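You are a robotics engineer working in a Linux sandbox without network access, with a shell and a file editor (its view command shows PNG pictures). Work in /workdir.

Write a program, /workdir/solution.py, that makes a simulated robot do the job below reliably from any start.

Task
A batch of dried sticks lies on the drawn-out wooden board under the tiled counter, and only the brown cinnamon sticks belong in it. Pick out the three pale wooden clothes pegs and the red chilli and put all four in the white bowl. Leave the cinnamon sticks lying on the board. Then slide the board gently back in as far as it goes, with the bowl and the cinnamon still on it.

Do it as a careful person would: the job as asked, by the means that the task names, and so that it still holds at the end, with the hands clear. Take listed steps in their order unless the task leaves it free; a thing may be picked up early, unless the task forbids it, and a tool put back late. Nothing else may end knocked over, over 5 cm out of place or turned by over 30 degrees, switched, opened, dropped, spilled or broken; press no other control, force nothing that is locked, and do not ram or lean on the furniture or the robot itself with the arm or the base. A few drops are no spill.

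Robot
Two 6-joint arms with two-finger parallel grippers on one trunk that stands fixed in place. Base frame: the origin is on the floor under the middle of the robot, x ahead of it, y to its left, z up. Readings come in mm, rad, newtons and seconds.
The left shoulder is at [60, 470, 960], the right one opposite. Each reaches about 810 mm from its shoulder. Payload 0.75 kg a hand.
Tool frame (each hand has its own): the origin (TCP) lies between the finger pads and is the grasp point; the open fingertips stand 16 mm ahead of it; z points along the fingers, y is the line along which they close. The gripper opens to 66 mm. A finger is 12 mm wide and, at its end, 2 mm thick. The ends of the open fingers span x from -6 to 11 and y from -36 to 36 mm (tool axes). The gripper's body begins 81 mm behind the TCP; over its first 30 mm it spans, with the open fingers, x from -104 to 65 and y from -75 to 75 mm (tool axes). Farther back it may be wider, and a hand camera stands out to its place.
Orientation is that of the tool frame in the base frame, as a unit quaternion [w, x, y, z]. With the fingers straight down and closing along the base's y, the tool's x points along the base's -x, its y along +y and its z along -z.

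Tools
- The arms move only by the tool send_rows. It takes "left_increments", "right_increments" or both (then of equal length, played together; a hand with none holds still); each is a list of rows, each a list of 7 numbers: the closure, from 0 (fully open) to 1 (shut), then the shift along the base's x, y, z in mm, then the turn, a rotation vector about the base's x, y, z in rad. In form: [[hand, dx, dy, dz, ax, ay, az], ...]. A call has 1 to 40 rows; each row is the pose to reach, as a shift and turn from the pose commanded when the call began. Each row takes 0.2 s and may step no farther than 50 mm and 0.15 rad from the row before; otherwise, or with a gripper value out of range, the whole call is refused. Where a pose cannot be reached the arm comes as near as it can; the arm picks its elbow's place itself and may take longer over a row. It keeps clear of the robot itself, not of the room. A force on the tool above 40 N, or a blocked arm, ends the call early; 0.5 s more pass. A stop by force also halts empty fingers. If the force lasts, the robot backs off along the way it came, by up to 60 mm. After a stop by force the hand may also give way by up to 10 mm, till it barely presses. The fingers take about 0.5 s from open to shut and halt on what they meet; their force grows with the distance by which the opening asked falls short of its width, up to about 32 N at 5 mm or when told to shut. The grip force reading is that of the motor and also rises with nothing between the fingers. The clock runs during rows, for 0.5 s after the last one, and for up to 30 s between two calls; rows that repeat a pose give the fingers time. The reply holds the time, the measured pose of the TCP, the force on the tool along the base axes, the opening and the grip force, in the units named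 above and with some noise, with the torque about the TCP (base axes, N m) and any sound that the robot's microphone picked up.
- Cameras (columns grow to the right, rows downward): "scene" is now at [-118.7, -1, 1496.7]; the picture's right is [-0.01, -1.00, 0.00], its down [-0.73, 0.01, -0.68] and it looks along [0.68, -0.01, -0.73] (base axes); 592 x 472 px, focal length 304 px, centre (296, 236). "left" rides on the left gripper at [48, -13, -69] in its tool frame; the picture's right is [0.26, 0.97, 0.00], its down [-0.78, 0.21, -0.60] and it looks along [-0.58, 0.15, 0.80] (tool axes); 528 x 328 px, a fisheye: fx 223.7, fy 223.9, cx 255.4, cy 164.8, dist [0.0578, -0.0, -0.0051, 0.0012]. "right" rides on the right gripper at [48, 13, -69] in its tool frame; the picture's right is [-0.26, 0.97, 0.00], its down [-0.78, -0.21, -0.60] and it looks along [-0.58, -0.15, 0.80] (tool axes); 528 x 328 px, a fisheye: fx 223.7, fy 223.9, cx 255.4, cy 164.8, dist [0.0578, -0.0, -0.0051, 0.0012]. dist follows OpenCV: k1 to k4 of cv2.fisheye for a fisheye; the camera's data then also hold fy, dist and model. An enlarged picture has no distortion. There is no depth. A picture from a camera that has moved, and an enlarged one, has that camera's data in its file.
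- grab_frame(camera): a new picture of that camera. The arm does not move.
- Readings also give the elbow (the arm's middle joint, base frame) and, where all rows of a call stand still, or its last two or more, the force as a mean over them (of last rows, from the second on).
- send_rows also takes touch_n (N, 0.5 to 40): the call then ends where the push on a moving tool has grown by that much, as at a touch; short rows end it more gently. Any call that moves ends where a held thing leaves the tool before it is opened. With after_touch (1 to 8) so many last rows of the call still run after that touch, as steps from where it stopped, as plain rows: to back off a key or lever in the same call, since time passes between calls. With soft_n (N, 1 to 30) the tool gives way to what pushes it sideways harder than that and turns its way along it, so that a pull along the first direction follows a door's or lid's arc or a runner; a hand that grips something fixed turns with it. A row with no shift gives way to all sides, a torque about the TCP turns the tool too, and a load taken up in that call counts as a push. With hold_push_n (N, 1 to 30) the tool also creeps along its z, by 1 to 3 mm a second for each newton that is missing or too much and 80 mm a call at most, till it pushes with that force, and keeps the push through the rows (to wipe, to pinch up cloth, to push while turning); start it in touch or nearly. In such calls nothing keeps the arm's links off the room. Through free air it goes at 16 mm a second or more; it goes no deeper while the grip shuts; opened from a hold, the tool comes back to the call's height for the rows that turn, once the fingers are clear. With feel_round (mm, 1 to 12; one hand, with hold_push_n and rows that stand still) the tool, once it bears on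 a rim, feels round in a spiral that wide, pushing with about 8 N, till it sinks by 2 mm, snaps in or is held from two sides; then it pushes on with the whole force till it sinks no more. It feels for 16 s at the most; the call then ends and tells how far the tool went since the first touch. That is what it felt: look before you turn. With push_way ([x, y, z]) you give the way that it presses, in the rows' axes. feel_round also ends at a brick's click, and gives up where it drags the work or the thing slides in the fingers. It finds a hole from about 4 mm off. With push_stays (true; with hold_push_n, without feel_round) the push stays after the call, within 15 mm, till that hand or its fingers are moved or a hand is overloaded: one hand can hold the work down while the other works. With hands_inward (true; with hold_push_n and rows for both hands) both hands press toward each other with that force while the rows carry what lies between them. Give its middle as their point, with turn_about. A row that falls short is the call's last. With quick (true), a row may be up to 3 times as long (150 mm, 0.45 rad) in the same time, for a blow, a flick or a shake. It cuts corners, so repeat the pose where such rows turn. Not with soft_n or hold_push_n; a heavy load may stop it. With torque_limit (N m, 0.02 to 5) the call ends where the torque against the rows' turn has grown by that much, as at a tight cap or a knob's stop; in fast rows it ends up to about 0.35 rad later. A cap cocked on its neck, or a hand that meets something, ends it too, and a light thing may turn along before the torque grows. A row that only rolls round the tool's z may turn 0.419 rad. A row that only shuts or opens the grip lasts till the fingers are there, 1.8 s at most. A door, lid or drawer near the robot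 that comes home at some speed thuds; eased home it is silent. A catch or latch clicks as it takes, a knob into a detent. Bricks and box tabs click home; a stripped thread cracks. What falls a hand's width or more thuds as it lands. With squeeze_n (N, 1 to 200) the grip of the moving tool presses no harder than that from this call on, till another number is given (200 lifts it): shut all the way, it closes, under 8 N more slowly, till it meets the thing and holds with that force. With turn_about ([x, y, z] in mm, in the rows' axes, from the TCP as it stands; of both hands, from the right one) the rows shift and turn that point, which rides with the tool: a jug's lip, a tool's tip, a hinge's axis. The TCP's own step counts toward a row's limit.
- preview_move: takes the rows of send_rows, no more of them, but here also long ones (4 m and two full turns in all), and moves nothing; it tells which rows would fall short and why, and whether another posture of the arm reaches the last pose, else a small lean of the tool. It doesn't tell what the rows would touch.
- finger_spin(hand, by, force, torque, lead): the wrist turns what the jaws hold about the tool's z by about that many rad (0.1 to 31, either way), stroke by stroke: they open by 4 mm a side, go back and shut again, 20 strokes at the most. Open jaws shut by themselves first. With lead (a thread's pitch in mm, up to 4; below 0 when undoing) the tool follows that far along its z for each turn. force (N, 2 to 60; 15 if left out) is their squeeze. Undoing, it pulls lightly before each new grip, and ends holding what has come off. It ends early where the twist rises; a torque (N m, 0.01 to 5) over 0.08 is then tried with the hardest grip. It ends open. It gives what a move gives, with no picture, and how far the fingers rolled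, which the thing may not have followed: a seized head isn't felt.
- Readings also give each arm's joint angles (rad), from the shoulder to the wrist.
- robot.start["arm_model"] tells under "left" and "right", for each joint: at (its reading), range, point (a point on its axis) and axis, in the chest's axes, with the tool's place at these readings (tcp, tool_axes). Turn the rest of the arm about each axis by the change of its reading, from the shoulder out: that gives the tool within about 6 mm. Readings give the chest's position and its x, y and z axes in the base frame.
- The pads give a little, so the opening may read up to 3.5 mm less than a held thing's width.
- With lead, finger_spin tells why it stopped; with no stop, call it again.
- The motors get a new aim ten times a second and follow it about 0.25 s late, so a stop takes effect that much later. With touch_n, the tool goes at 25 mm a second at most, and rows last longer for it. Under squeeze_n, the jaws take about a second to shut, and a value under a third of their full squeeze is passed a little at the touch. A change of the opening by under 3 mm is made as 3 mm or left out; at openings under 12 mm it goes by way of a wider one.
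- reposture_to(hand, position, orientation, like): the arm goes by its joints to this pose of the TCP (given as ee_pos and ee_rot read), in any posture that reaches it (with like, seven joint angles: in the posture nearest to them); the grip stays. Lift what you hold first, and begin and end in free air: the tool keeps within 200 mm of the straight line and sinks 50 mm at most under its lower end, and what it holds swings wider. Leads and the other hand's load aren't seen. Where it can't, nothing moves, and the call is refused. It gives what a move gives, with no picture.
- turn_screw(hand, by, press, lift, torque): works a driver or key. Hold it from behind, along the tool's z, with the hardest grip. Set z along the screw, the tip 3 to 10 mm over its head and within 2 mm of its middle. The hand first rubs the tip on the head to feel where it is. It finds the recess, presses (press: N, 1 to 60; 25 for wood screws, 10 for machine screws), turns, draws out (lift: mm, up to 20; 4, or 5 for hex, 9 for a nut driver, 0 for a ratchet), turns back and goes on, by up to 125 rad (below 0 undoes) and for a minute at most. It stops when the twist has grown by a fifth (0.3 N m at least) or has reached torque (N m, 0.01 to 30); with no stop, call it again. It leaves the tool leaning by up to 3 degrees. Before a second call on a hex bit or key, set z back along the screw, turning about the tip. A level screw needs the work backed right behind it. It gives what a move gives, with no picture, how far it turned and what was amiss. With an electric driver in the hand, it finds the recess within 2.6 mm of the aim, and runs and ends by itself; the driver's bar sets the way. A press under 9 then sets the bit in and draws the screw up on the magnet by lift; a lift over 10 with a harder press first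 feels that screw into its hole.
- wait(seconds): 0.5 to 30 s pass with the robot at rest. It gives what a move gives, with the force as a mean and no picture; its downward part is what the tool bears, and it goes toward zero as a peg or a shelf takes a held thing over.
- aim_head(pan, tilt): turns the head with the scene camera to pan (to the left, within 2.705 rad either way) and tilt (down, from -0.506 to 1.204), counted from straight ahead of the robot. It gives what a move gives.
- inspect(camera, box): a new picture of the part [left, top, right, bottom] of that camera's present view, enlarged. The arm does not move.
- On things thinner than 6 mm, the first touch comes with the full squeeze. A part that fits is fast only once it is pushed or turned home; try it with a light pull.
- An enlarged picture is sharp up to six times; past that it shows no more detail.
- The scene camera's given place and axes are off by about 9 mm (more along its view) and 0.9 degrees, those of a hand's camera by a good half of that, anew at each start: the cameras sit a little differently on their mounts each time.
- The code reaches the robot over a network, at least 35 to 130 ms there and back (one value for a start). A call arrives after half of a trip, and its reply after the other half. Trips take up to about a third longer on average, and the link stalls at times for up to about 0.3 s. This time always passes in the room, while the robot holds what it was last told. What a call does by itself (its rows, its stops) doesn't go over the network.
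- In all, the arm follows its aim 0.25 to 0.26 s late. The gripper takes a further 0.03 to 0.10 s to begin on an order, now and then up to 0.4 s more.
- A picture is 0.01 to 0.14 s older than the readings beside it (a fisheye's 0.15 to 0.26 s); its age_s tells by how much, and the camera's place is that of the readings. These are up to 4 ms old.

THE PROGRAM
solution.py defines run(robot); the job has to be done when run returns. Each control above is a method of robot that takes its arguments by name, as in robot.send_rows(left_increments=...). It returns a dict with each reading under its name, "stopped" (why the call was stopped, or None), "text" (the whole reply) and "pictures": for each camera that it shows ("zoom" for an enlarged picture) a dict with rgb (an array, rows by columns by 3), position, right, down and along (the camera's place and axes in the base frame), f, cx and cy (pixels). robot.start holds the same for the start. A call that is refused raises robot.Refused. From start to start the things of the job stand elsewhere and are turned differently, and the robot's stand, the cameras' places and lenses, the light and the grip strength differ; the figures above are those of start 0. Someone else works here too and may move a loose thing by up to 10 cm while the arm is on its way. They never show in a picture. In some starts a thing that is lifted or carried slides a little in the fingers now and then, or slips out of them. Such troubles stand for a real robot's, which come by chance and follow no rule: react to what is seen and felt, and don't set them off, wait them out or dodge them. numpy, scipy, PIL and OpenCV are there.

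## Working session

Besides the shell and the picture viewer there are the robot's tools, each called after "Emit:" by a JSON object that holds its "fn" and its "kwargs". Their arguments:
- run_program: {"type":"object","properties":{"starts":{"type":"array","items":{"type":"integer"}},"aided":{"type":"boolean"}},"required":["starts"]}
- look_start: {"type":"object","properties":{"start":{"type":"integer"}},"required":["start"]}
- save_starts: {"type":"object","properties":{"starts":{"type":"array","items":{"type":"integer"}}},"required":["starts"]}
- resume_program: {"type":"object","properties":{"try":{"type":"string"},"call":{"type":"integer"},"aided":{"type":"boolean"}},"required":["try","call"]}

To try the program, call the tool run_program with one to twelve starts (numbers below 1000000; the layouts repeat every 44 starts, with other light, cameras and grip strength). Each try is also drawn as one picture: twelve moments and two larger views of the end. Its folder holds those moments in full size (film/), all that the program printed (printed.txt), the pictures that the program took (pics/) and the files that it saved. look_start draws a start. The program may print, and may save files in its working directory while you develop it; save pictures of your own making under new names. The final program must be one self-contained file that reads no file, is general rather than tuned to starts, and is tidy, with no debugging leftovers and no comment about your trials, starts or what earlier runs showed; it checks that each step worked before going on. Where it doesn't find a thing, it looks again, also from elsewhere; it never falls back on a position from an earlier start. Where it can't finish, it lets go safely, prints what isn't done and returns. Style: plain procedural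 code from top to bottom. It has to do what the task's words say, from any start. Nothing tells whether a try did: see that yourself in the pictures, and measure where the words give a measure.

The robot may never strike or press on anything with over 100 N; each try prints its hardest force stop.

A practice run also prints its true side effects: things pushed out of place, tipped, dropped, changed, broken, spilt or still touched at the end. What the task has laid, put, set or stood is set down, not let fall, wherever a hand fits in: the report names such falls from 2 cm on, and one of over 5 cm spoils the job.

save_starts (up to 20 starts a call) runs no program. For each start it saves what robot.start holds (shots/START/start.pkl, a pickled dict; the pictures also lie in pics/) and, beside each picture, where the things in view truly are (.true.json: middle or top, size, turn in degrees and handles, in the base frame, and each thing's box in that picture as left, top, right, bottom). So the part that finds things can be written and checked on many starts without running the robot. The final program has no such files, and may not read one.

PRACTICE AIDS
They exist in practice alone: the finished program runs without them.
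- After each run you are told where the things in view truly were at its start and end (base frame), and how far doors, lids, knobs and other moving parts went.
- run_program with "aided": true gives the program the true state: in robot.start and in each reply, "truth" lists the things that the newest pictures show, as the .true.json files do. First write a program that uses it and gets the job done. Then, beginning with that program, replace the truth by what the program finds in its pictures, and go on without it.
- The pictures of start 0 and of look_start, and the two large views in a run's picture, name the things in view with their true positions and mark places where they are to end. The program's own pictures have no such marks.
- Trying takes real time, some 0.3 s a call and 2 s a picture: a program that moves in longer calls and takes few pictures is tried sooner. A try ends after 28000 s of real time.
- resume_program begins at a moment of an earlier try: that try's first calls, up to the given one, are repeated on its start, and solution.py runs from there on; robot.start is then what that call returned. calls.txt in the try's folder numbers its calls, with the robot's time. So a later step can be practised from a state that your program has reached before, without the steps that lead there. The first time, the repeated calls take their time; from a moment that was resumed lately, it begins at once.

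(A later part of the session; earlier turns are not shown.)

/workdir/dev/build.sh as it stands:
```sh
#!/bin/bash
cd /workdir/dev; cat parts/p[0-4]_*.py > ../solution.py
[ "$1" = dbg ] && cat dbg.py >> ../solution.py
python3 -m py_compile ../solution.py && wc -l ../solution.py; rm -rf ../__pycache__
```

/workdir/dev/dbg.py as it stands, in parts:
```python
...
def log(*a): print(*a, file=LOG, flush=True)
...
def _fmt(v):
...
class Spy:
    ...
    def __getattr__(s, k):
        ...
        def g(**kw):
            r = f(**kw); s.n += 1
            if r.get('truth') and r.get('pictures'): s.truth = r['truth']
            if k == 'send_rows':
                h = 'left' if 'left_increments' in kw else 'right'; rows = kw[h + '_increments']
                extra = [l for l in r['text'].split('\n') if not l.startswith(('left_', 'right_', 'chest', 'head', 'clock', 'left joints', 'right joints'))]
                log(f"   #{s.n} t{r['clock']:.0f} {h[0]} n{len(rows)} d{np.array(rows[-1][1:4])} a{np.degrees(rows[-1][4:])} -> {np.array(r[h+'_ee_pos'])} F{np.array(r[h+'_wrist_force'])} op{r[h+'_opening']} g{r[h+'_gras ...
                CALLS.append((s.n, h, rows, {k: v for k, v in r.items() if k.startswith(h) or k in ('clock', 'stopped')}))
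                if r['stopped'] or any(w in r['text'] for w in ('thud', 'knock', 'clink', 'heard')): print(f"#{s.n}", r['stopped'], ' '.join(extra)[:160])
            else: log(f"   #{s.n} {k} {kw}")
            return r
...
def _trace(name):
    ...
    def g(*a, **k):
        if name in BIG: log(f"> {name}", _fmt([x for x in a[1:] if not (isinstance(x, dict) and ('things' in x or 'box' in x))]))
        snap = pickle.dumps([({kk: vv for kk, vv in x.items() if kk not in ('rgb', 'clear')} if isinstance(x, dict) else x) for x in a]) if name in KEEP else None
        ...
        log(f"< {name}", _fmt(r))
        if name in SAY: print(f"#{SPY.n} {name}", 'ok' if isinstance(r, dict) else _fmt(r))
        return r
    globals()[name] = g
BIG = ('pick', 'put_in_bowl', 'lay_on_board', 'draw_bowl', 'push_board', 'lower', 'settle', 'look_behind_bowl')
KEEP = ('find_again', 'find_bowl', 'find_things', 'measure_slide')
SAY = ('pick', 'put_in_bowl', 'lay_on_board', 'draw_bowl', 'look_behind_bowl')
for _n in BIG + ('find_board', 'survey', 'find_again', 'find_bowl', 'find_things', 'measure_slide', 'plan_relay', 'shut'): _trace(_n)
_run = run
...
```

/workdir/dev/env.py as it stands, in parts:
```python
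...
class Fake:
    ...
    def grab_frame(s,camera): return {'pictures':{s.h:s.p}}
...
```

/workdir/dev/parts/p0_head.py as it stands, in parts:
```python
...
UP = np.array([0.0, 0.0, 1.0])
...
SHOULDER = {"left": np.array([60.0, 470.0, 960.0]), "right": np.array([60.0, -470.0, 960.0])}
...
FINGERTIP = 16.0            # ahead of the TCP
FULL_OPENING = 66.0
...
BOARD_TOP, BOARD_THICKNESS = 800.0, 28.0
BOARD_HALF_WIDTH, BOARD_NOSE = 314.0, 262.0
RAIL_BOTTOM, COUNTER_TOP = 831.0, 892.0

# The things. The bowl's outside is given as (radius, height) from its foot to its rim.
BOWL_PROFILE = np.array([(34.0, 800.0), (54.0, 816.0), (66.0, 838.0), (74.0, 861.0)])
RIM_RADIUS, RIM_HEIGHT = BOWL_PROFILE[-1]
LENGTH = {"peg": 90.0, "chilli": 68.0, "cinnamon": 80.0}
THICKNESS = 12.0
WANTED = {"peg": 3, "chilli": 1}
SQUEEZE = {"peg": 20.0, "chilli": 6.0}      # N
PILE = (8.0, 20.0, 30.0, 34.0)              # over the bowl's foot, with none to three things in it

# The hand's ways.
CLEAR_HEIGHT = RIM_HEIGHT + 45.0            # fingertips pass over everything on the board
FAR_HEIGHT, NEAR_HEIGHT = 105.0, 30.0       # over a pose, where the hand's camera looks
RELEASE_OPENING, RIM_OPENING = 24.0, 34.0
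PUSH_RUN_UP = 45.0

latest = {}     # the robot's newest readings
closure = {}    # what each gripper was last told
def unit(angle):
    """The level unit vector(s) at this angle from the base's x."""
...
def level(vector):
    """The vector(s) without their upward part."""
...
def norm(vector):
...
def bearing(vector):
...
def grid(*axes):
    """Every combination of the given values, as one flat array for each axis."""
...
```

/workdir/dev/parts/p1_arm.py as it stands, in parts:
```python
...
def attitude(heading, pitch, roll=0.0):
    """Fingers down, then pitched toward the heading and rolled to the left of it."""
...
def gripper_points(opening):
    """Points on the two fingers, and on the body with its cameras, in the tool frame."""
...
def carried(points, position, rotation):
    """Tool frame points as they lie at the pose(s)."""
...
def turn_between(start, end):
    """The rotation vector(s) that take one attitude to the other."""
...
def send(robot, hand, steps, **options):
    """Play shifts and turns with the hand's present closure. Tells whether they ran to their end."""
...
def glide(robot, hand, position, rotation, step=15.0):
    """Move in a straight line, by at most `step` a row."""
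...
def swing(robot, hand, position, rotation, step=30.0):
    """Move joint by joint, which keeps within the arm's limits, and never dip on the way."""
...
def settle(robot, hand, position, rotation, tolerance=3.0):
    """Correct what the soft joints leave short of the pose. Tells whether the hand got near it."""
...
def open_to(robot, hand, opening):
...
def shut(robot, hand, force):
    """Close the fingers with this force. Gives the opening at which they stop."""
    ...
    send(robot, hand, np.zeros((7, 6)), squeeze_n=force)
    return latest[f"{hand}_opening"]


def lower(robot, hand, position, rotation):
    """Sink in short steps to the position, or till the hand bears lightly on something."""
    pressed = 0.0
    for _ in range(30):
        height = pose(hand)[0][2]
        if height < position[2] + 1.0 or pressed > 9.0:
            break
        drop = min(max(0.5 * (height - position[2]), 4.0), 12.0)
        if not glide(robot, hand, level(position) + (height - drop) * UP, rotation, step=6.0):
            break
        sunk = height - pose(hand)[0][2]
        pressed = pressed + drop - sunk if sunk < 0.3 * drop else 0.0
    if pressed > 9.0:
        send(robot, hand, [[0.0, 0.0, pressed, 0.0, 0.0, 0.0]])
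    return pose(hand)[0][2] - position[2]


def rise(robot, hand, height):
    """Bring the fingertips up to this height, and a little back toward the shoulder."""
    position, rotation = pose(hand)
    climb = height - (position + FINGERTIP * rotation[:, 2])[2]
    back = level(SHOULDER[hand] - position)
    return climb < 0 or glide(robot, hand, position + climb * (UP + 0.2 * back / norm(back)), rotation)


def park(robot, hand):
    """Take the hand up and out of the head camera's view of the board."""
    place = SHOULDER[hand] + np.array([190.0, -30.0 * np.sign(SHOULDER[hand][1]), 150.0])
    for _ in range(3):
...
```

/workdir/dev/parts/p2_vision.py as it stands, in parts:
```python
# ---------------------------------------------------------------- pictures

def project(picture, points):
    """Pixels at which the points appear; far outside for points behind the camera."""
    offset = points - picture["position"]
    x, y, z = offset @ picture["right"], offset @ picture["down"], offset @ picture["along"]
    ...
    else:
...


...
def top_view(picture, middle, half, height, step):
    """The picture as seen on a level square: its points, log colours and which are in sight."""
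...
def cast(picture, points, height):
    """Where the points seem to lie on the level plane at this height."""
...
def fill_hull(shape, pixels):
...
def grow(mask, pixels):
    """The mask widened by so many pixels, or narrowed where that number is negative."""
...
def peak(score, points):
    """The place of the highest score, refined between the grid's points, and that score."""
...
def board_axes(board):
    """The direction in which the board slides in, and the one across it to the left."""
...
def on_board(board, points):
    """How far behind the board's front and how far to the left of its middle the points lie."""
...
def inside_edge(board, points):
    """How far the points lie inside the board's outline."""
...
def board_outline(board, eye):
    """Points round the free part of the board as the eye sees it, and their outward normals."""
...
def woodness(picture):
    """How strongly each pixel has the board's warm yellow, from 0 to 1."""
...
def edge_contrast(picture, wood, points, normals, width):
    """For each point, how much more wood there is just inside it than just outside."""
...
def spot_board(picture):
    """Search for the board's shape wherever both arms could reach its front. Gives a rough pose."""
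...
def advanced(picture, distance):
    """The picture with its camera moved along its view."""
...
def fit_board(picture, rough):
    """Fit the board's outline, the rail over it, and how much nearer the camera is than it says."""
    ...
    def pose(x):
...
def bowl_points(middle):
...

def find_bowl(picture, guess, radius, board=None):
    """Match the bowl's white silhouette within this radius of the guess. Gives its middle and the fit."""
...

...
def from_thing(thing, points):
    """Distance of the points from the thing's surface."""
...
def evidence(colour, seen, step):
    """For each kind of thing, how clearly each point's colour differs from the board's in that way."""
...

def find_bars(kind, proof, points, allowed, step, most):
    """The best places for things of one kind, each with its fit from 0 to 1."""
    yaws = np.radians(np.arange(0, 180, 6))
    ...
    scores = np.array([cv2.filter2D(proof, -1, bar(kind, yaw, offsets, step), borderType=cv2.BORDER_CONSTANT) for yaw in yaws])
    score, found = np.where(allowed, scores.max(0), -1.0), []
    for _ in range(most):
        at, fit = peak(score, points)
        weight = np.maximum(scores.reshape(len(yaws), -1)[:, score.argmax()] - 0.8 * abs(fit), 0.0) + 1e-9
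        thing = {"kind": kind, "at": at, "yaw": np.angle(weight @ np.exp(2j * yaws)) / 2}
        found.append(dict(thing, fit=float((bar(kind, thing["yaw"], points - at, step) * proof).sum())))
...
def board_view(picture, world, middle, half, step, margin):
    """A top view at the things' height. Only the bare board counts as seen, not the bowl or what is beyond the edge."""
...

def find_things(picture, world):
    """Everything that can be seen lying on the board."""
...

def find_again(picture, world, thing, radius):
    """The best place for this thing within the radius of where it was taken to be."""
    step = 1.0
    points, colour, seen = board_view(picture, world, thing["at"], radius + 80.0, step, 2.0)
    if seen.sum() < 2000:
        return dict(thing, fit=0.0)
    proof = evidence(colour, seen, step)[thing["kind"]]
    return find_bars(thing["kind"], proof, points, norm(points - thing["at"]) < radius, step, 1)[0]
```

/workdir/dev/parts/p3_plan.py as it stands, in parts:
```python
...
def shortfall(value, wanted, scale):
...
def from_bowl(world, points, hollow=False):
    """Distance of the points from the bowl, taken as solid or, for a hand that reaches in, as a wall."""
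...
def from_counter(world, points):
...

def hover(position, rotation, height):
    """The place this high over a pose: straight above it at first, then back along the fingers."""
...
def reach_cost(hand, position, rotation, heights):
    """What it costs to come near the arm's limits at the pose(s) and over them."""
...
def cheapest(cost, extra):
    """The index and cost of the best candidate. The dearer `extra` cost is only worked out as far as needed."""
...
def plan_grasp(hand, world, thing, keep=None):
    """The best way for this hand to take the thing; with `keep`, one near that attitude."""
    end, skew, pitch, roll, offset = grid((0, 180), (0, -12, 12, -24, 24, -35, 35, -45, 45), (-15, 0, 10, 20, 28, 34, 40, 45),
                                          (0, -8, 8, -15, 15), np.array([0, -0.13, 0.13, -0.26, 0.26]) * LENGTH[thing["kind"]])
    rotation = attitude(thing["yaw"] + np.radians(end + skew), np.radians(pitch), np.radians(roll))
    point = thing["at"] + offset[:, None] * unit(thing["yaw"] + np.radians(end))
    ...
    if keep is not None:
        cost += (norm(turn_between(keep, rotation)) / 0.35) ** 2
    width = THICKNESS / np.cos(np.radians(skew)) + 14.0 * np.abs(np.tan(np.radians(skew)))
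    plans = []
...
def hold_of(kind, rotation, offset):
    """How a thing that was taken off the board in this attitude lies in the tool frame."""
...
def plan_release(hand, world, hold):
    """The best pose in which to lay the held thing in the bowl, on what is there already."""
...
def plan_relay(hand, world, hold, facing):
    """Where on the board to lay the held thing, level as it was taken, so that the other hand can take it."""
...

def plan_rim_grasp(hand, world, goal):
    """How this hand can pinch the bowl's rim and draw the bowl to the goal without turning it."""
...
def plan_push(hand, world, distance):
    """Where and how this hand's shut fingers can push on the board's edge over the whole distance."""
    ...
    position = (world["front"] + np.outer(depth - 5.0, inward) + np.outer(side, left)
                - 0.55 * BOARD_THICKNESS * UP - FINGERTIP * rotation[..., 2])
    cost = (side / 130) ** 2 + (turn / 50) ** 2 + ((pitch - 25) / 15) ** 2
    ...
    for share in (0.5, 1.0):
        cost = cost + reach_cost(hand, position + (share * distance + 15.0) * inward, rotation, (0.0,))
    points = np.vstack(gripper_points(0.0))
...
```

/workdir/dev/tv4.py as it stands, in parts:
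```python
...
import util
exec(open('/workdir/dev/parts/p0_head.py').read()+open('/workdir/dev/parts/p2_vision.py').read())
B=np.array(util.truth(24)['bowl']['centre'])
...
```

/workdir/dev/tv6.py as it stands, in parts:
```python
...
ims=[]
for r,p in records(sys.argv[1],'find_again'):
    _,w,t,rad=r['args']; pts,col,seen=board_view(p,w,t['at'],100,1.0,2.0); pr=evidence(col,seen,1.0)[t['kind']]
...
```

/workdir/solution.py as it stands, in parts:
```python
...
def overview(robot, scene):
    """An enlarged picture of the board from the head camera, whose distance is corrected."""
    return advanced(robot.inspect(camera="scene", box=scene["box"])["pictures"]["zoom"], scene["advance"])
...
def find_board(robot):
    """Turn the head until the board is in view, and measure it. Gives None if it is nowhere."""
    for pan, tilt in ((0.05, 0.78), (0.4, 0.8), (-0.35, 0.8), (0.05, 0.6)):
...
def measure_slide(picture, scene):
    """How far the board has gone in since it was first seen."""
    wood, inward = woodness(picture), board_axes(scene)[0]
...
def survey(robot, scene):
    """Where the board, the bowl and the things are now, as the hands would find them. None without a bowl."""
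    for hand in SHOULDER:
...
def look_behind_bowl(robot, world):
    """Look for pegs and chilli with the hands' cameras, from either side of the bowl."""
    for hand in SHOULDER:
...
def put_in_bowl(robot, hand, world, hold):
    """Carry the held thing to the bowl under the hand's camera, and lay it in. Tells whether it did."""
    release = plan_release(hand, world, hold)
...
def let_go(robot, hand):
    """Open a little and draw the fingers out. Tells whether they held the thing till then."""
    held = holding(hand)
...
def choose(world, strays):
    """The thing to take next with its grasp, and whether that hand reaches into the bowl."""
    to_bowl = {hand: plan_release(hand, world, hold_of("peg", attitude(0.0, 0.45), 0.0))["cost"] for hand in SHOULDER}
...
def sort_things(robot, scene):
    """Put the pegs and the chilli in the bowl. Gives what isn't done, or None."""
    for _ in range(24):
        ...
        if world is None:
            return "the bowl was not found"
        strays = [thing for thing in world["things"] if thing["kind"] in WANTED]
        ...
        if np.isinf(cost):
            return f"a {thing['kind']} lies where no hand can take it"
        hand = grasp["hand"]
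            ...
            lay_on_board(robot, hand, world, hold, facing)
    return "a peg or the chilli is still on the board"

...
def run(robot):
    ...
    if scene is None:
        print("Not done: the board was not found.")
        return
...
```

```bash
cd /workdir/dev/parts; cp -r ../parts ../parts_v1; python3 - <<'EOF'
import re
def sub(f,a,b):
    s=open(f).read(); assert s.count(a)==1,(f,a,s.count(a)); open(f,'w').write(s.replace(a,b))
def subfn(f,name,new):
    s=open(f).read(); m=re.search(r'^def '+name+r'\(.*?(?=^def |^# ---|\Z)',s,re.S|re.M); assert m,name
    open(f,'w').write(s[:m.start()]+new.strip('\n')+'\n\n\n'+s[m.end():])
f='p0_head.py'
sub(f,'''RAIL_BOTTOM, COUNTER_TOP = 831.0, 892.0
''','''RAIL_BOTTOM, COUNTER_TOP = 831.0, 892.0
BOARD_HOME = 144.0          # about this much of the board stands out when it is at its stop
''')
sub(f,'''WANTED = {"peg": 3, "chilli": 1}
''','''WANTED = {"peg": 3, "chilli": 1}
SURE_FIT = {"peg": 0.45, "chilli": 0.32, "cinnamon": 0.45}
''')
sub(f,'''PILE = (8.0, 20.0, 30.0, 34.0)              # over the bowl's foot, with none to three things in it
''','''PILE = (8.0, 20.0, 30.0, 34.0)              # over the bowl's foot, with none to three things in it
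LEEWAY = 46.0                               # how far from its place the bowl may end
''')
sub(f,'RELEASE_OPENING, RIM_OPENING = 24.0, 34.0\nPUSH_RUN_UP = 45.0','RELEASE_OPENING, RIM_OPENING = 24.0, 54.0\nPUSH_RUN_UP = 60.0')
f='p1_arm.py'
subfn(f,'lower','''
def lower(robot, hand, position, rotation):
    """Sink in short steps to the position, or till the hand bears lightly on something. Gives the height that is left."""
    pressed = 0.0
    for _ in range(30):
        height, load = pose(hand)[0][2], latest[f"{hand}_wrist_force"][2]
        if height < position[2] + 1.0 or (pressed > 6.0 and load > 10.0):
            break
        drop = min(max(0.4 * (height - position[2]), 4.0), 12.0)
        if not glide(robot, hand, level(position) + (height - drop) * UP, rotation, step=6.0):
            break
        sunk = height - pose(hand)[0][2]
        pressed = pressed + drop - sunk if load > 3.0 and sunk < 0.3 * drop else 0.0
    if pressed > 6.0:
        send(robot, hand, [[0.0, 0.0, pressed, 0.0, 0.0, 0.0]])
    return pose(hand)[0][2] - position[2]
''')
subfn(f,'rise','''
def rise(robot, hand, height):
    """Bring the fingertips up to this height, and a little back toward the shoulder."""
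    for _ in range(3):
        position, rotation = pose(hand)
        climb = height - (position + FINGERTIP * rotation[:, 2])[2]
        if climb < 10.0:
            return
        back = level(SHOULDER[hand] - position)
        glide(robot, hand, position + (climb + 18.0) * (UP + 0.2 * back / norm(back)), rotation)
''')
f='p2_vision.py'
subfn(f,'find_bowl','''
def find_bowl(picture, board, guess, radius, side=np.zeros(3)):
    """Match the bowl's white silhouette within this radius of the guess. Gives its middle and the fit.

    With `side`, a level unit vector, the rim on that side counts most.
    """
    step = 2.0
    for half, stress in ((radius, np.zeros(3)), (20.0, side)):
        points, colour, seen = top_view(picture, guess, half + 150.0, RIM_HEIGHT, step)
        if seen.sum() < 500:
            return guess, 0.0
        blue = colour[..., 2] - colour[..., 0]
        wood, china = np.percentile(blue[seen], [20, 97])
        white = np.clip((blue - wood) / max(china - wood, 0.5) * 4.0 - 2.2, -1.0, 1.0) * seen
        outline = (cast(picture, bowl_points(guess), RIM_HEIGHT) - guess)[..., :2] / step + 75
        body, mouth = fill_hull((151, 151), outline), fill_hull((151, 151), outline[-1])
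        rows, columns = (np.indices((151, 151)) - 75) * step / RIM_RADIUS
        weight = np.exp(2.0 * (stress[0] * columns + stress[1] * rows))
        inner, outer = weight * (mouth & ~grow(mouth, -4)), weight * (grow(mouth, 4) & ~body)
        shape = 0.4 * inner / inner.sum() - 0.4 * outer / outer.sum() + 0.2 * mouth / mouth.sum()
        score = cv2.filter2D(white.astype(np.float32), -1, shape, borderType=cv2.BORDER_CONSTANT)
        possible = (inside_edge(board, points) > -10.0) & (on_board(board, points)[0] < board["counter"] - 40.0)
        guess, fit = peak(np.where(possible & (norm(level(points - guess)) < half), score, -1.0), points)
    return guess, fit
''')
sub(f,'def find_bars(kind, proof, points, allowed, step, most):','def find_bars(kind, proof, points, doubt, step, most):')
sub(f,'"""The best places for things of one kind, each with its fit from 0 to 1."""','"""The best places for things of one kind, given the doubt about each place, each with its fit from 0 to 1."""')
sub(f,'score, found = np.where(allowed, scores.max(0), -1.0), []','score, found = scores.max(0) - doubt, []')
sub(f,'''        at, fit = peak(score, points)
        weight = np.maximum(scores.reshape(len(yaws), -1)[:, score.argmax()] - 0.8 * abs(fit), 0.0) + 1e-9
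''','''        at, by_yaw = peak(score, points)[0], scores.reshape(len(yaws), -1)[:, score.argmax()]
        weight = np.maximum(by_yaw - 0.8 * abs(by_yaw.max()), 0.0) + 1e-9
''')
subfn(f,'find_things','''
def find_things(picture, world, margin):
    """Everything that may be lying on the board, looking no nearer than the margin to its edge and the bowl."""
    step = 1.5
    points, colour, seen = board_view(picture, world, world["front"] + 230.0 * board_axes(world)[0], 390.0, step, margin)
    if seen.sum() < 2000:
        return []
    proofs, doubt = evidence(colour, seen, step), 1.0 * (inside_edge(world, points) < 0)
    return [thing for kind in LENGTH for thing in find_bars(kind, proofs[kind], points, doubt, step, 6)
            if thing["fit"] > 0.55 * SURE_FIT[kind]]
''')
subfn(f,'find_again','''
def find_again(picture, world, thing, radius):
    """The best place for this thing within about the radius of where it was taken to be."""
    step = 1.0
    points, colour, seen = board_view(picture, world, thing["at"], radius + 80.0, step, 2.0)
    if seen.sum() < 2000:
        return dict(thing, fit=0.0)
    proof = np.where(seen, evidence(colour, seen, step)[thing["kind"]], 0.3)
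    distance = norm(points - thing["at"])
    doubt = np.maximum(distance - 0.4 * radius, 0.0) * 0.4 / radius + (distance > radius)
    return find_bars(thing["kind"], proof, points, doubt, step, 1)[0]
''')
f='p3_plan.py'
sub(f,'''    """The best way for this hand to take the thing; with `keep`, one near that attitude."""
    end, skew, pitch, roll, offset = grid((0, 180), (0, -12, 12, -24, 24, -35, 35, -45, 45), (-15, 0, 10, 20, 28, 34, 40, 45),
                                          (0, -8, 8, -15, 15), np.array([0, -0.13, 0.13, -0.26, 0.26]) * LENGTH[thing["kind"]])
''','''    """The best way for this hand to take the thing; with `keep`, one near that earlier plan."""
    end, skew, pitch, roll, offset = grid((0, 180), (0, -12, 12, -24, 24, -35, 35, -45, 45), (-15, 0, 10, 20, 28, 34, 40, 45, 52),
                                          (0, -8, 8, -15, 15), np.arange(-3, 4) * 0.12 * LENGTH[thing["kind"]])
''')
sub(f,'''        cost += (norm(turn_between(keep, rotation)) / 0.35) ** 2
''','''        cost += (norm(turn_between(keep["rotation"], rotation)) / 0.25) ** 2 + ((offset - keep["offset"]) / 14) ** 2
''')
subfn(f,'plan_rim_grasp','''
def travel_left(world, spots, leeway):
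    """How much farther the board may go in with the bowl on these spots.

    The bowl is too tall to pass under the counter, and it must not end out of place: it has to stay
    within the leeway either of its place on the board or of its place in the room.
    """
    depth, side = on_board(world, spots)
    forward, aside = world["bowl_place"][0] - depth, world["bowl_place"][1] - side
    till_astray = forward - world["slid"] + np.sqrt(np.maximum(leeway ** 2 - aside ** 2, 0.0))
    till_astray = np.where(np.hypot(forward, aside) < leeway, np.inf, np.where(np.abs(aside) < leeway, till_astray, -np.inf))
    return np.minimum(np.minimum(world["counter"] - depth - RIM_RADIUS - 7.0, world["counter"] - BOARD_HOME + 16.0), till_astray)


def plan_bowl_spot(world):
    """The spot to which to draw the bowl so that the board goes in farthest. None where it may stay."""
    inward, left = board_axes(world)
    forward, aside = grid(np.arange(-80, 360, 2), np.arange(-80, 81, 4))
    shift = aside[:, None] * left - forward[:, None] * inward
    spots = world["bowl"] + shift
    worth = travel_left(world, spots, LEEWAY - 7.0) - 0.02 * norm(shift)
    worth[inside_edge(world, spots) < BOWL_PROFILE[0, 0] + 12.0] = -np.inf
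    way = level(world["bowl"]) + np.linspace(0.0, 1.0, 20)[:, None, None] * shift + (BOARD_TOP + THICKNESS / 2) * UP
    for thing in world["things"]:
        gap = from_thing(thing, way) - BOWL_PROFILE[1, 0]
        worth[gap.min(0) < np.minimum(gap[0] - 0.5, 6.0)] = -np.inf
    secure = inside_edge(world, world["bowl"]) > BOWL_PROFILE[0, 0]
    staying = travel_left(world, world["bowl"], LEEWAY) if secure else -np.inf
    return spots[worth.argmax()] if worth.max() > staying + 7.0 else None


def plan_rim_grasp(hand, world, goal):
    """How this hand can pinch the bowl's rim and draw the bowl to the goal without turning it."""
    around, way, pitch, roll = grid(np.arange(0, 360, 10), (-1, 1), np.arange(0, 36, 7), (14, 22, 30))
    rotation, side = attitude(np.radians(around + 90 * way), np.radians(pitch), np.radians(way * roll)), unit(np.radians(around))
    position = level(world["bowl"]) + (RIM_RADIUS + 1.0) * side + (RIM_HEIGHT - 1.0) * UP
    shift = level(goal - world["bowl"])
    cost = ((roll - 22) / 8) ** 2 + (pitch / 30) ** 2 + 2.0 * np.abs(np.sin(np.radians(around) - bearing(shift)))
    for end in (position, position + shift):
        cost = cost + reach_cost(hand, end, rotation, (0.0, NEAR_HEIGHT, 80.0))
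    fingers, body = gripper_points(RIM_OPENING)

    def room(i):
        gap = np.minimum(from_counter(world, carried(np.vstack([fingers, body]), position[i], rotation[i])).min(1),
                         from_bowl(world, carried(body, position[i], rotation[i])).min(1))
        return np.where(gap > 5.0, shortfall(gap, 25.0, 10.0), np.inf)

    best, total = cheapest(cost, room)
    return {"hand": hand, "position": position[best], "rotation": rotation[best], "side": side[best], "cost": total}
''')
sub(f,'- 0.55 * BOARD_THICKNESS * UP','- 0.65 * BOARD_THICKNESS * UP')
sub(f,'(share * distance + 15.0)','(share * distance + 10.0)')
EOF
cat > p4_job.py <<'EOF'
# ---------------------------------------------------------------- looking

def overview(robot, scene):
    """An enlarged picture of the board from the head camera, whose distance is corrected."""
    return advanced(robot.inspect(camera="scene", box=scene["box"])["pictures"]["zoom"], scene["advance"])


def hand_picture(robot, hand):
    """A picture from the hand's camera, with the part that the lens and the fingers leave clear."""
    latest.update(robot.grab_frame(camera=hand))
    picture = latest["pictures"][hand]
    rows, columns = np.indices(picture["rgb"].shape[:2])
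    covered = np.hypot(columns - picture["cx"], rows - picture["cy"]) > 1.15 * picture["f"]
    fingers = gripper_points(latest[f"{hand}_opening"])[0]
    for side in (-1, 1):
        covered |= fill_hull(rows.shape, project(picture, carried(fingers[side * fingers[:, 1] > 0], *pose(hand))))
    return dict(picture, clear=~grow(covered, 10))


def find_board(robot):
    """Turn the head until the board is in view, and measure it. Gives None if it is nowhere."""
    for pan, tilt in ((0.05, 0.78), (0.4, 0.8), (-0.35, 0.8), (0.05, 0.6)):
        robot.aim_head(pan=pan, tilt=tilt)
        picture = robot.grab_frame(camera="scene")["pictures"]["scene"]
        rough = spot_board(picture)
        inward, left = board_axes(rough)
        depth, side = np.array([(-70, 0), (10, 250), (10, -250), (200, 380), (200, -380), (560, 360), (560, -360)]).T
        corners = project(picture, rough["front"] + np.outer(depth, inward) + np.outer(side, left))
        size = np.array(picture["rgb"].shape[1::-1])
        box = [int(value) for value in (*np.clip(corners.min(0), 0, size - 20), *np.clip(corners.max(0), 20, size))]
        board = fit_board(overview(robot, {"box": box, "advance": 0.0}), rough)
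        if board["fit"] > 0.6:
            return dict(board, box=box)
    return None


def measure_slide(picture, scene):
    """How far the board has gone in since it was first seen."""
    wood, inward = woodness(picture), board_axes(scene)[0]
    points, normals = board_outline(scene, picture["position"])
    nose = normals @ inward < -0.5
    slides = np.arange(-60.0, scene["counter"] - 100.0)
    fits = [edge_contrast(picture, wood, points[nose] + slide * inward, normals[nose], 5.0).mean() for slide in slides]
    return slides[np.argmax(fits)]


def shift_world(world, offset):
    world["front"], world["bowl"] = world["front"] + offset, world["bowl"] + offset
    world["offset"] = world["offset"] + offset
    for thing in world["things"]:
        thing["at"] = thing["at"] + offset


def note_bowl(scene, world):
    """Keep track of the bowl's own place on the board, which goes along where someone else moves the bowl."""
    here = np.array(on_board(world, world["bowl"]))
    if scene["bowl_seen"] is not None and norm(here - scene["bowl_seen"]) > 22.0:
        scene["bowl_place"] = scene["bowl_place"] + here - scene["bowl_seen"]
    scene["bowl_seen"], world["bowl_place"] = here, scene["bowl_place"]


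def survey(robot, scene):
    """Where the board, the bowl and the things are now, as the hands would find them. None without a bowl."""
    for hand in SHOULDER:
        park(robot, hand)
    for _ in range(3):
        picture = overview(robot, scene)
        slid, inward = measure_slide(picture, scene), board_axes(scene)[0]
        world = {"front": scene["front"] + slid * inward, "heading": scene["heading"], "counter": scene["counter"] - slid,
                 "slid": slid, "in_bowl": scene["in_bowl"], "offset": np.zeros(3)}
        world["bowl"], fit = find_bowl(picture, world, world["front"] + 230.0 * inward, 330.0)
        if fit > 0.45:
            note_bowl(scene, world)
            world["things"] = find_things(picture, world, 5.0)
            shift_world(world, np.median(scene["offsets"] or np.zeros((1, 3)), 0))
            return world
    return None


def strays_among(scene, world, things):
    """The pegs and chillies among these things, each with the hands that have tried to take it there."""
    strays = []
    for thing in things:
        if thing["kind"] in WANTED:
            thing["tried"] = [hand for hand, place in scene["tried"] if norm(place - on_board(world, thing["at"])) < 15.0]
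            missing = scene["in_bowl"].count(thing["kind"]) < WANTED[thing["kind"]]
            if thing["fit"] > SURE_FIT[thing["kind"]] or (missing and len(thing["tried"]) < 2):
                strays.append(thing)
    return strays


def look_behind_bowl(robot, scene, world):
    """Look for pegs and chilli with the hands' cameras, from either side of the bowl."""
    for hand in SHOULDER:
        outward = level(world["bowl"] + 80.0 * unit(0.0) - SHOULDER[hand])
        heading = bearing(outward)
        place = SHOULDER[hand] + min(norm(outward) - 130.0, 640.0) * unit(heading) + 30.0 * UP
        closure[hand] = 0.0
        swing(robot, hand, place, attitude(heading, 0.45))
        strays = strays_among(scene, world, find_things(hand_picture(robot, hand), world, 18.0))
        park(robot, hand)
        if strays:
            return strays
    return []


# ---------------------------------------------------------------- pegs and chilli

def holding(hand):
    return 3.0 < latest[f"{hand}_opening"] < 17.0


def close_in(robot, scene, world, thing, grasp):
    """Bring the open fingers just over the thing, under the hand's camera. Gives the grasp as it stands then, or None."""
    hand, height, radius = grasp["hand"], FAR_HEIGHT, 60.0
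    closure[hand] = 1.0 - grasp["opening"] / FULL_OPENING
    if not swing(robot, hand, hover(grasp["position"], grasp["rotation"], height), grasp["rotation"]):
        return None
    for _ in range(6):
        seen = find_again(hand_picture(robot, hand), world, thing, radius)
        miss = level(seen["at"] - thing["at"])
        moved = abs(np.sin(seen["yaw"] - thing["yaw"])) > 0.4 or (norm(miss) > 28.0 and not thing["tried"])
        if moved or seen["fit"] < 0.7 * SURE_FIT[thing["kind"]]:
            return None
        shift_world(world, miss)
        scene["offsets"].append(world["offset"])
        thing["yaw"] = seen["yaw"]
        grasp = plan_grasp(hand, world, thing, keep=grasp)
        if np.isinf(grasp["cost"]):
            return None
        closure[hand] = 1.0 - grasp["opening"] / FULL_OPENING
        position, rotation = pose(hand)
        aligned = norm(level(grasp["position"] - position)) < 7.0 and norm(turn_between(rotation, grasp["rotation"])) < 0.12
        if height == NEAR_HEIGHT and aligned:
            return grasp
        height, radius = max(height - 45.0, NEAR_HEIGHT), 30.0
        if not settle(robot, hand, hover(grasp["position"], grasp["rotation"], height), grasp["rotation"], tolerance=height / 5):
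            return None
    return None


def pick(robot, thing, grasp):
    """Go down till the fingertips touch the board, and lift the thing. Gives the hold, or None."""
    hand = grasp["hand"]
    lower(robot, hand, grasp["position"] - 14.0 * UP, grasp["rotation"])
    hold = hold_of(thing["kind"], pose(hand)[1], grasp["offset"])
    shut(robot, hand, SQUEEZE[thing["kind"]])
    if not holding(hand):
        open_to(robot, hand, grasp["opening"])
        return None
    rise(robot, hand, CLEAR_HEIGHT)
    return hold if holding(hand) else None


def let_go(robot, hand):
    """Open a little and draw the fingers out. Tells whether they held the thing till then."""
    held = holding(hand)
    open_to(robot, hand, RELEASE_OPENING)
    rise(robot, hand, CLEAR_HEIGHT)
    return held


def put_in_bowl(robot, hand, world, hold):
    """Carry the held thing to the bowl under the hand's camera, and lay it in. Tells whether it did."""
    height = FAR_HEIGHT
    for _ in range(9):
        release = plan_release(hand, world, hold)
        if np.isinf(release["cost"]) or not holding(hand):
            return False
        over = hover(release["position"], release["rotation"], height)
        if height == FAR_HEIGHT:
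            rise(robot, hand, CLEAR_HEIGHT)
            arrived = swing(robot, hand, over, release["rotation"])
        else:
            arrived = settle(robot, hand, over, release["rotation"], tolerance=height / 5)
        if not arrived:
            height = FAR_HEIGHT
        elif height > NEAR_HEIGHT:
            bowl, fit = find_bowl(hand_picture(robot, hand), world, world["bowl"], 130.0)
            if fit < 0.22:
                return False
            height = FAR_HEIGHT if norm(bowl - world["bowl"]) > 35.0 else max(height - 45.0, NEAR_HEIGHT)
            world["bowl"] = bowl
        elif lower(robot, hand, release["position"], release["rotation"]) < 20.0:
            return let_go(robot, hand)
        else:
            height = FAR_HEIGHT
    return False


def lay_on_board(robot, hand, world, hold, grasp):
    """Lay the held thing down on a free place that the other hand reaches, or else back where it was."""
    rise(robot, hand, CLEAR_HEIGHT)
    relay = plan_relay(hand, world, hold, grasp["rotation"])
    position, rotation = ((grasp if np.isinf(relay["cost"]) else relay)[key] for key in ("position", "rotation"))
    swing(robot, hand, hover(position, rotation, FAR_HEIGHT), rotation)
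    if holding(hand):
        settle(robot, hand, hover(position, rotation, NEAR_HEIGHT), rotation, tolerance=8.0)
        lower(robot, hand, position - 8.0 * UP, rotation)
    let_go(robot, hand)


def choose(world, strays):
    """The thing to take next with its grasp, and whether that hand reaches into the bowl."""
    to_bowl = {hand: plan_release(hand, world, hold_of("peg", attitude(0.0, 0.45), 0.0))["cost"] for hand in SHOULDER}
    limit = min(max(7.0, min(to_bowl.values())), 15.0)
    options = []
    for thing in strays:
        later = 10.0 * (thing["kind"] != "chilli") + 30.0 * (thing["fit"] < SURE_FIT[thing["kind"]])
        for hand in SHOULDER:
            grasp, direct, tries = plan_grasp(hand, world, thing), to_bowl[hand] <= limit, thing["tried"].count(hand)
            cost = grasp["cost"] + later + (0.3 * to_bowl[hand] if direct else 12.0) + (2.0 * tries ** 2 if tries < 4 else np.inf)
            options.append((cost, thing, grasp, direct))
    return min(options, key=lambda option: option[0])


def sort_things(robot, scene):
    """Put the pegs and the chilli in the bowl. Gives what isn't done, or None."""
    for _ in range(30):
        world = survey(robot, scene)
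        if world is None:
            return "the bowl was not found"
        strays = strays_among(scene, world, world["things"])
        if not strays and len(scene["in_bowl"]) < sum(WANTED.values()):
            strays = look_behind_bowl(robot, scene, world)
            world["things"] += strays
        if not strays:
            return None
        cost, thing, grasp, direct = choose(world, strays)
        if (np.isinf(cost) or not direct) and draw_bowl(robot, scene, world):
            continue
        if np.isinf(cost):
            return f"a {thing['kind']} lies where no hand can take it"
        hand = grasp["hand"]
        scene["tried"].append((hand, np.array(on_board(world, thing["at"]))))
        grasp = close_in(robot, scene, world, thing, grasp)
        hold = grasp and pick(robot, thing, grasp)
        if hold is None:
            continue
        world["things"] = [other for other in world["things"] if other is not thing]
        if direct and put_in_bowl(robot, hand, world, hold):
            scene["in_bowl"].append(thing["kind"])
        elif holding(hand):
            lay_on_board(robot, hand, world, hold, grasp)
    return "a peg or the chilli is still on the board"


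# ---------------------------------------------------------------- the bowl and the board

def draw_bowl(robot, scene, world):
    """Where the bowl would stop the board early, pinch its rim and draw it forward. Tells whether that was tried."""
    goal = plan_bowl_spot(world)
    if goal is None or scene["draws"] >= 6:
        return False
    grasp = min((plan_rim_grasp(hand, world, goal) for hand in SHOULDER), key=lambda plan: plan["cost"])
    if np.isinf(grasp["cost"]):
        return False
    scene["draws"] += 1
    hand, position, rotation = grasp["hand"], grasp["position"], grasp["rotation"]
    shift, bowl = level(goal - world["bowl"]), world["bowl"]
    closure[hand] = 1.0 - RIM_OPENING / FULL_OPENING
    if not swing(robot, hand, hover(position, rotation, 80.0), rotation):
        return True
    for height in (40.0, NEAR_HEIGHT):
        seen, fit = find_bowl(hand_picture(robot, hand), world, bowl, 130.0, grasp["side"])
        if fit < 0.22 or norm(seen - bowl) > 30.0:
            return True
        position, bowl = position + level(seen - bowl), seen
        if not settle(robot, hand, hover(position, rotation, height), rotation, tolerance=height / 6):
            return True
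    scene["bowl_seen"] = None
    if lower(robot, hand, position, rotation) < 8.0 and 1.0 < shut(robot, hand, 25.0) < 10.0:
        start = pose(hand)[0]
        for share in np.linspace(0.0, 1.0, int(norm(shift) / 22.0) + 2)[1:]:
            if not glide(robot, hand, start + share * shift, rotation, step=7.0):
                break
        else:
            settle(robot, hand, start + shift, rotation)
    open_to(robot, hand, RIM_OPENING)
    rise(robot, hand, CLEAR_HEIGHT)
    return True


def make_room(robot, scene):
    """Set the bowl where it lets the board go in farthest. Gives what isn't done, or None."""
    while True:
        world = survey(robot, scene)
        if world is None:
            return "the bowl was not found"
        if not draw_bowl(robot, scene, world):
            return None


def push_board(robot, scene, world, goal):
    """Push the board in slowly, watching its edge, till it has slid this far. Tells whether it met its stop first."""
    push = min((plan_push(hand, world, goal - world["slid"]) for hand in SHOULDER), key=lambda plan: plan["cost"])
    if np.isinf(push["cost"]):
        return False
    hand, rotation, inward = push["hand"], push["rotation"], board_axes(world)[0]
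    start = push["position"] - PUSH_RUN_UP * inward
    closure[hand] = 1.0
    if not (swing(robot, hand, hover(start, rotation, 130.0), rotation) and settle(robot, hand, start, rotation, tolerance=8.0)
            and settle(robot, hand, start + 25.0 * inward, rotation, tolerance=6.0)):
        return False
    slid, pressed, home = world["slid"], 0.0, False
    for _ in range(40):
        gone = (pose(hand)[0] - start) @ inward
        slipped_off = gone - (slid - world["slid"]) > PUSH_RUN_UP + 45.0
        if slid > goal - 2.0 or slipped_off or home or pressed > 40.0:
            break
        step = np.clip(0.5 * (goal - slid), 4.0, 25.0)
        if not glide(robot, hand, start + (gone + step) * inward, rotation, step=step / 4):
            pressed = np.inf
        gain = (pose(hand)[0] - start) @ inward - gone
        pressed = pressed + step - gain if gain < 0.35 * step else 0.0
        slid = measure_slide(overview(robot, scene), scene)
        home = pressed > 11.0 and scene["counter"] - slid < BOARD_HOME + 16.0
    glide(robot, hand, pose(hand)[0] - 60.0 * inward, rotation)
    return home


def slide_board_in(robot, scene):
    """Slide the board in till it meets its stop or the bowl allows no more. Gives what isn't done, or None."""
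    world = survey(robot, scene)
    if world is None:
        return "the bowl was not found"
    goal = world["slid"] + max(travel_left(world, world["bowl"], LEEWAY) - 3.0, 0.0)
    for _ in range(4):
        home = push_board(robot, scene, world, goal)
        world = survey(robot, scene)
        if world is None:
            return "the bowl is no longer seen on the board"
        if home:
            return None
        if world["slid"] > goal - 8.0:
            short = world["counter"] - BOARD_HOME
            return f"the bowl keeps the board about {short:.0f} mm from its stop" if short > 10.0 else None
    return "the board would not slide in all the way"


def do_job(robot):
    """Gives what isn't done, or None."""
    for hand in SHOULDER:
        park(robot, hand)
    scene = find_board(robot)
    if scene is None:
        return "the board was not found"
    scene.update(offsets=[], tried=[], in_bowl=[], draws=0, bowl_place=np.zeros(2), bowl_seen=np.zeros(2))
    # Drawing the bowl forward may uncover something, so the board is looked over once more.
    problem = sort_things(robot, scene) or make_room(robot, scene) or sort_things(robot, scene)
    if problem:
        return f"{problem}, so the board stays out"
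    if len(scene["in_bowl"]) < sum(WANTED.values()):
        print(f"Only {len(scene['in_bowl'])} things were laid in the bowl, but no other peg or chilli is to be seen on the board.")
    return slide_board_in(robot, scene)


def run(robot):
    latest.update(robot.start)
    closure.update(left=0.0, right=0.0)
    try:
        problem = do_job(robot)
    except robot.Refused as refusal:
        problem = f"the robot refused a step ({refusal})"
    for hand in SHOULDER:
        if closure[hand] == 1.0 and holding(hand):
            position, rotation = pose(hand)
            lower(robot, hand, level(position) + BOARD_TOP * UP, rotation)
            let_go(robot, hand)
        park(robot, hand)
    if problem:
        print(f"Not done: {problem}.")
EOF
cd /workdir; python3 - <<'EOF'
s=open('dev/dbg.py').read()
s=s.replace("BIG = ('pick',","BIG = ('close_in', 'pick',").replace("SAY = ('pick',","SAY = ('close_in', 'push_board', 'pick',").replace("'plan_relay', 'shut')","'plan_relay', 'shut', 'plan_bowl_spot', 'plan_rim_grasp', 'plan_push', 'choose')")
s=s.replace("""if name in SAY: print(f"#{SPY.n} {name}", 'ok' if isinstance(r, dict) else _fmt(r))""","""if name in SAY and (not r or name in ('draw_bowl', 'lay_on_board', 'look_behind_bowl')): print(f"#{SPY.n} {name}", _fmt(r)[:100])""")
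s=s.replace("""if r.get('truth') and r.get('pictures'): s.truth = r['truth']""","""if r.get('truth') and r.get('pictures'):
                s.truth = r['truth']
                log('      TRUTH', ' '.join(f"{t['name'].split()[-1]}{[round(x) for x in t['centre']]}{t.get('yaw', t.get('now'))}" + (f"T{t['tilt']}" if t.get('tilt') else '') for t in s.truth))""")
s=s.replace("""print(f"#{s.n}", r['stopped'], ' '.join(extra)[:160])""","""print(f"#{s.n}", (r['stopped'] or ' '.join(extra))[:90])""")
open('dev/dbg.py','w').write(s)
EOF
dev/build.sh dbg; python3 dev/tv6.py runs/014*
```

```text
1164 ../solution.py
```

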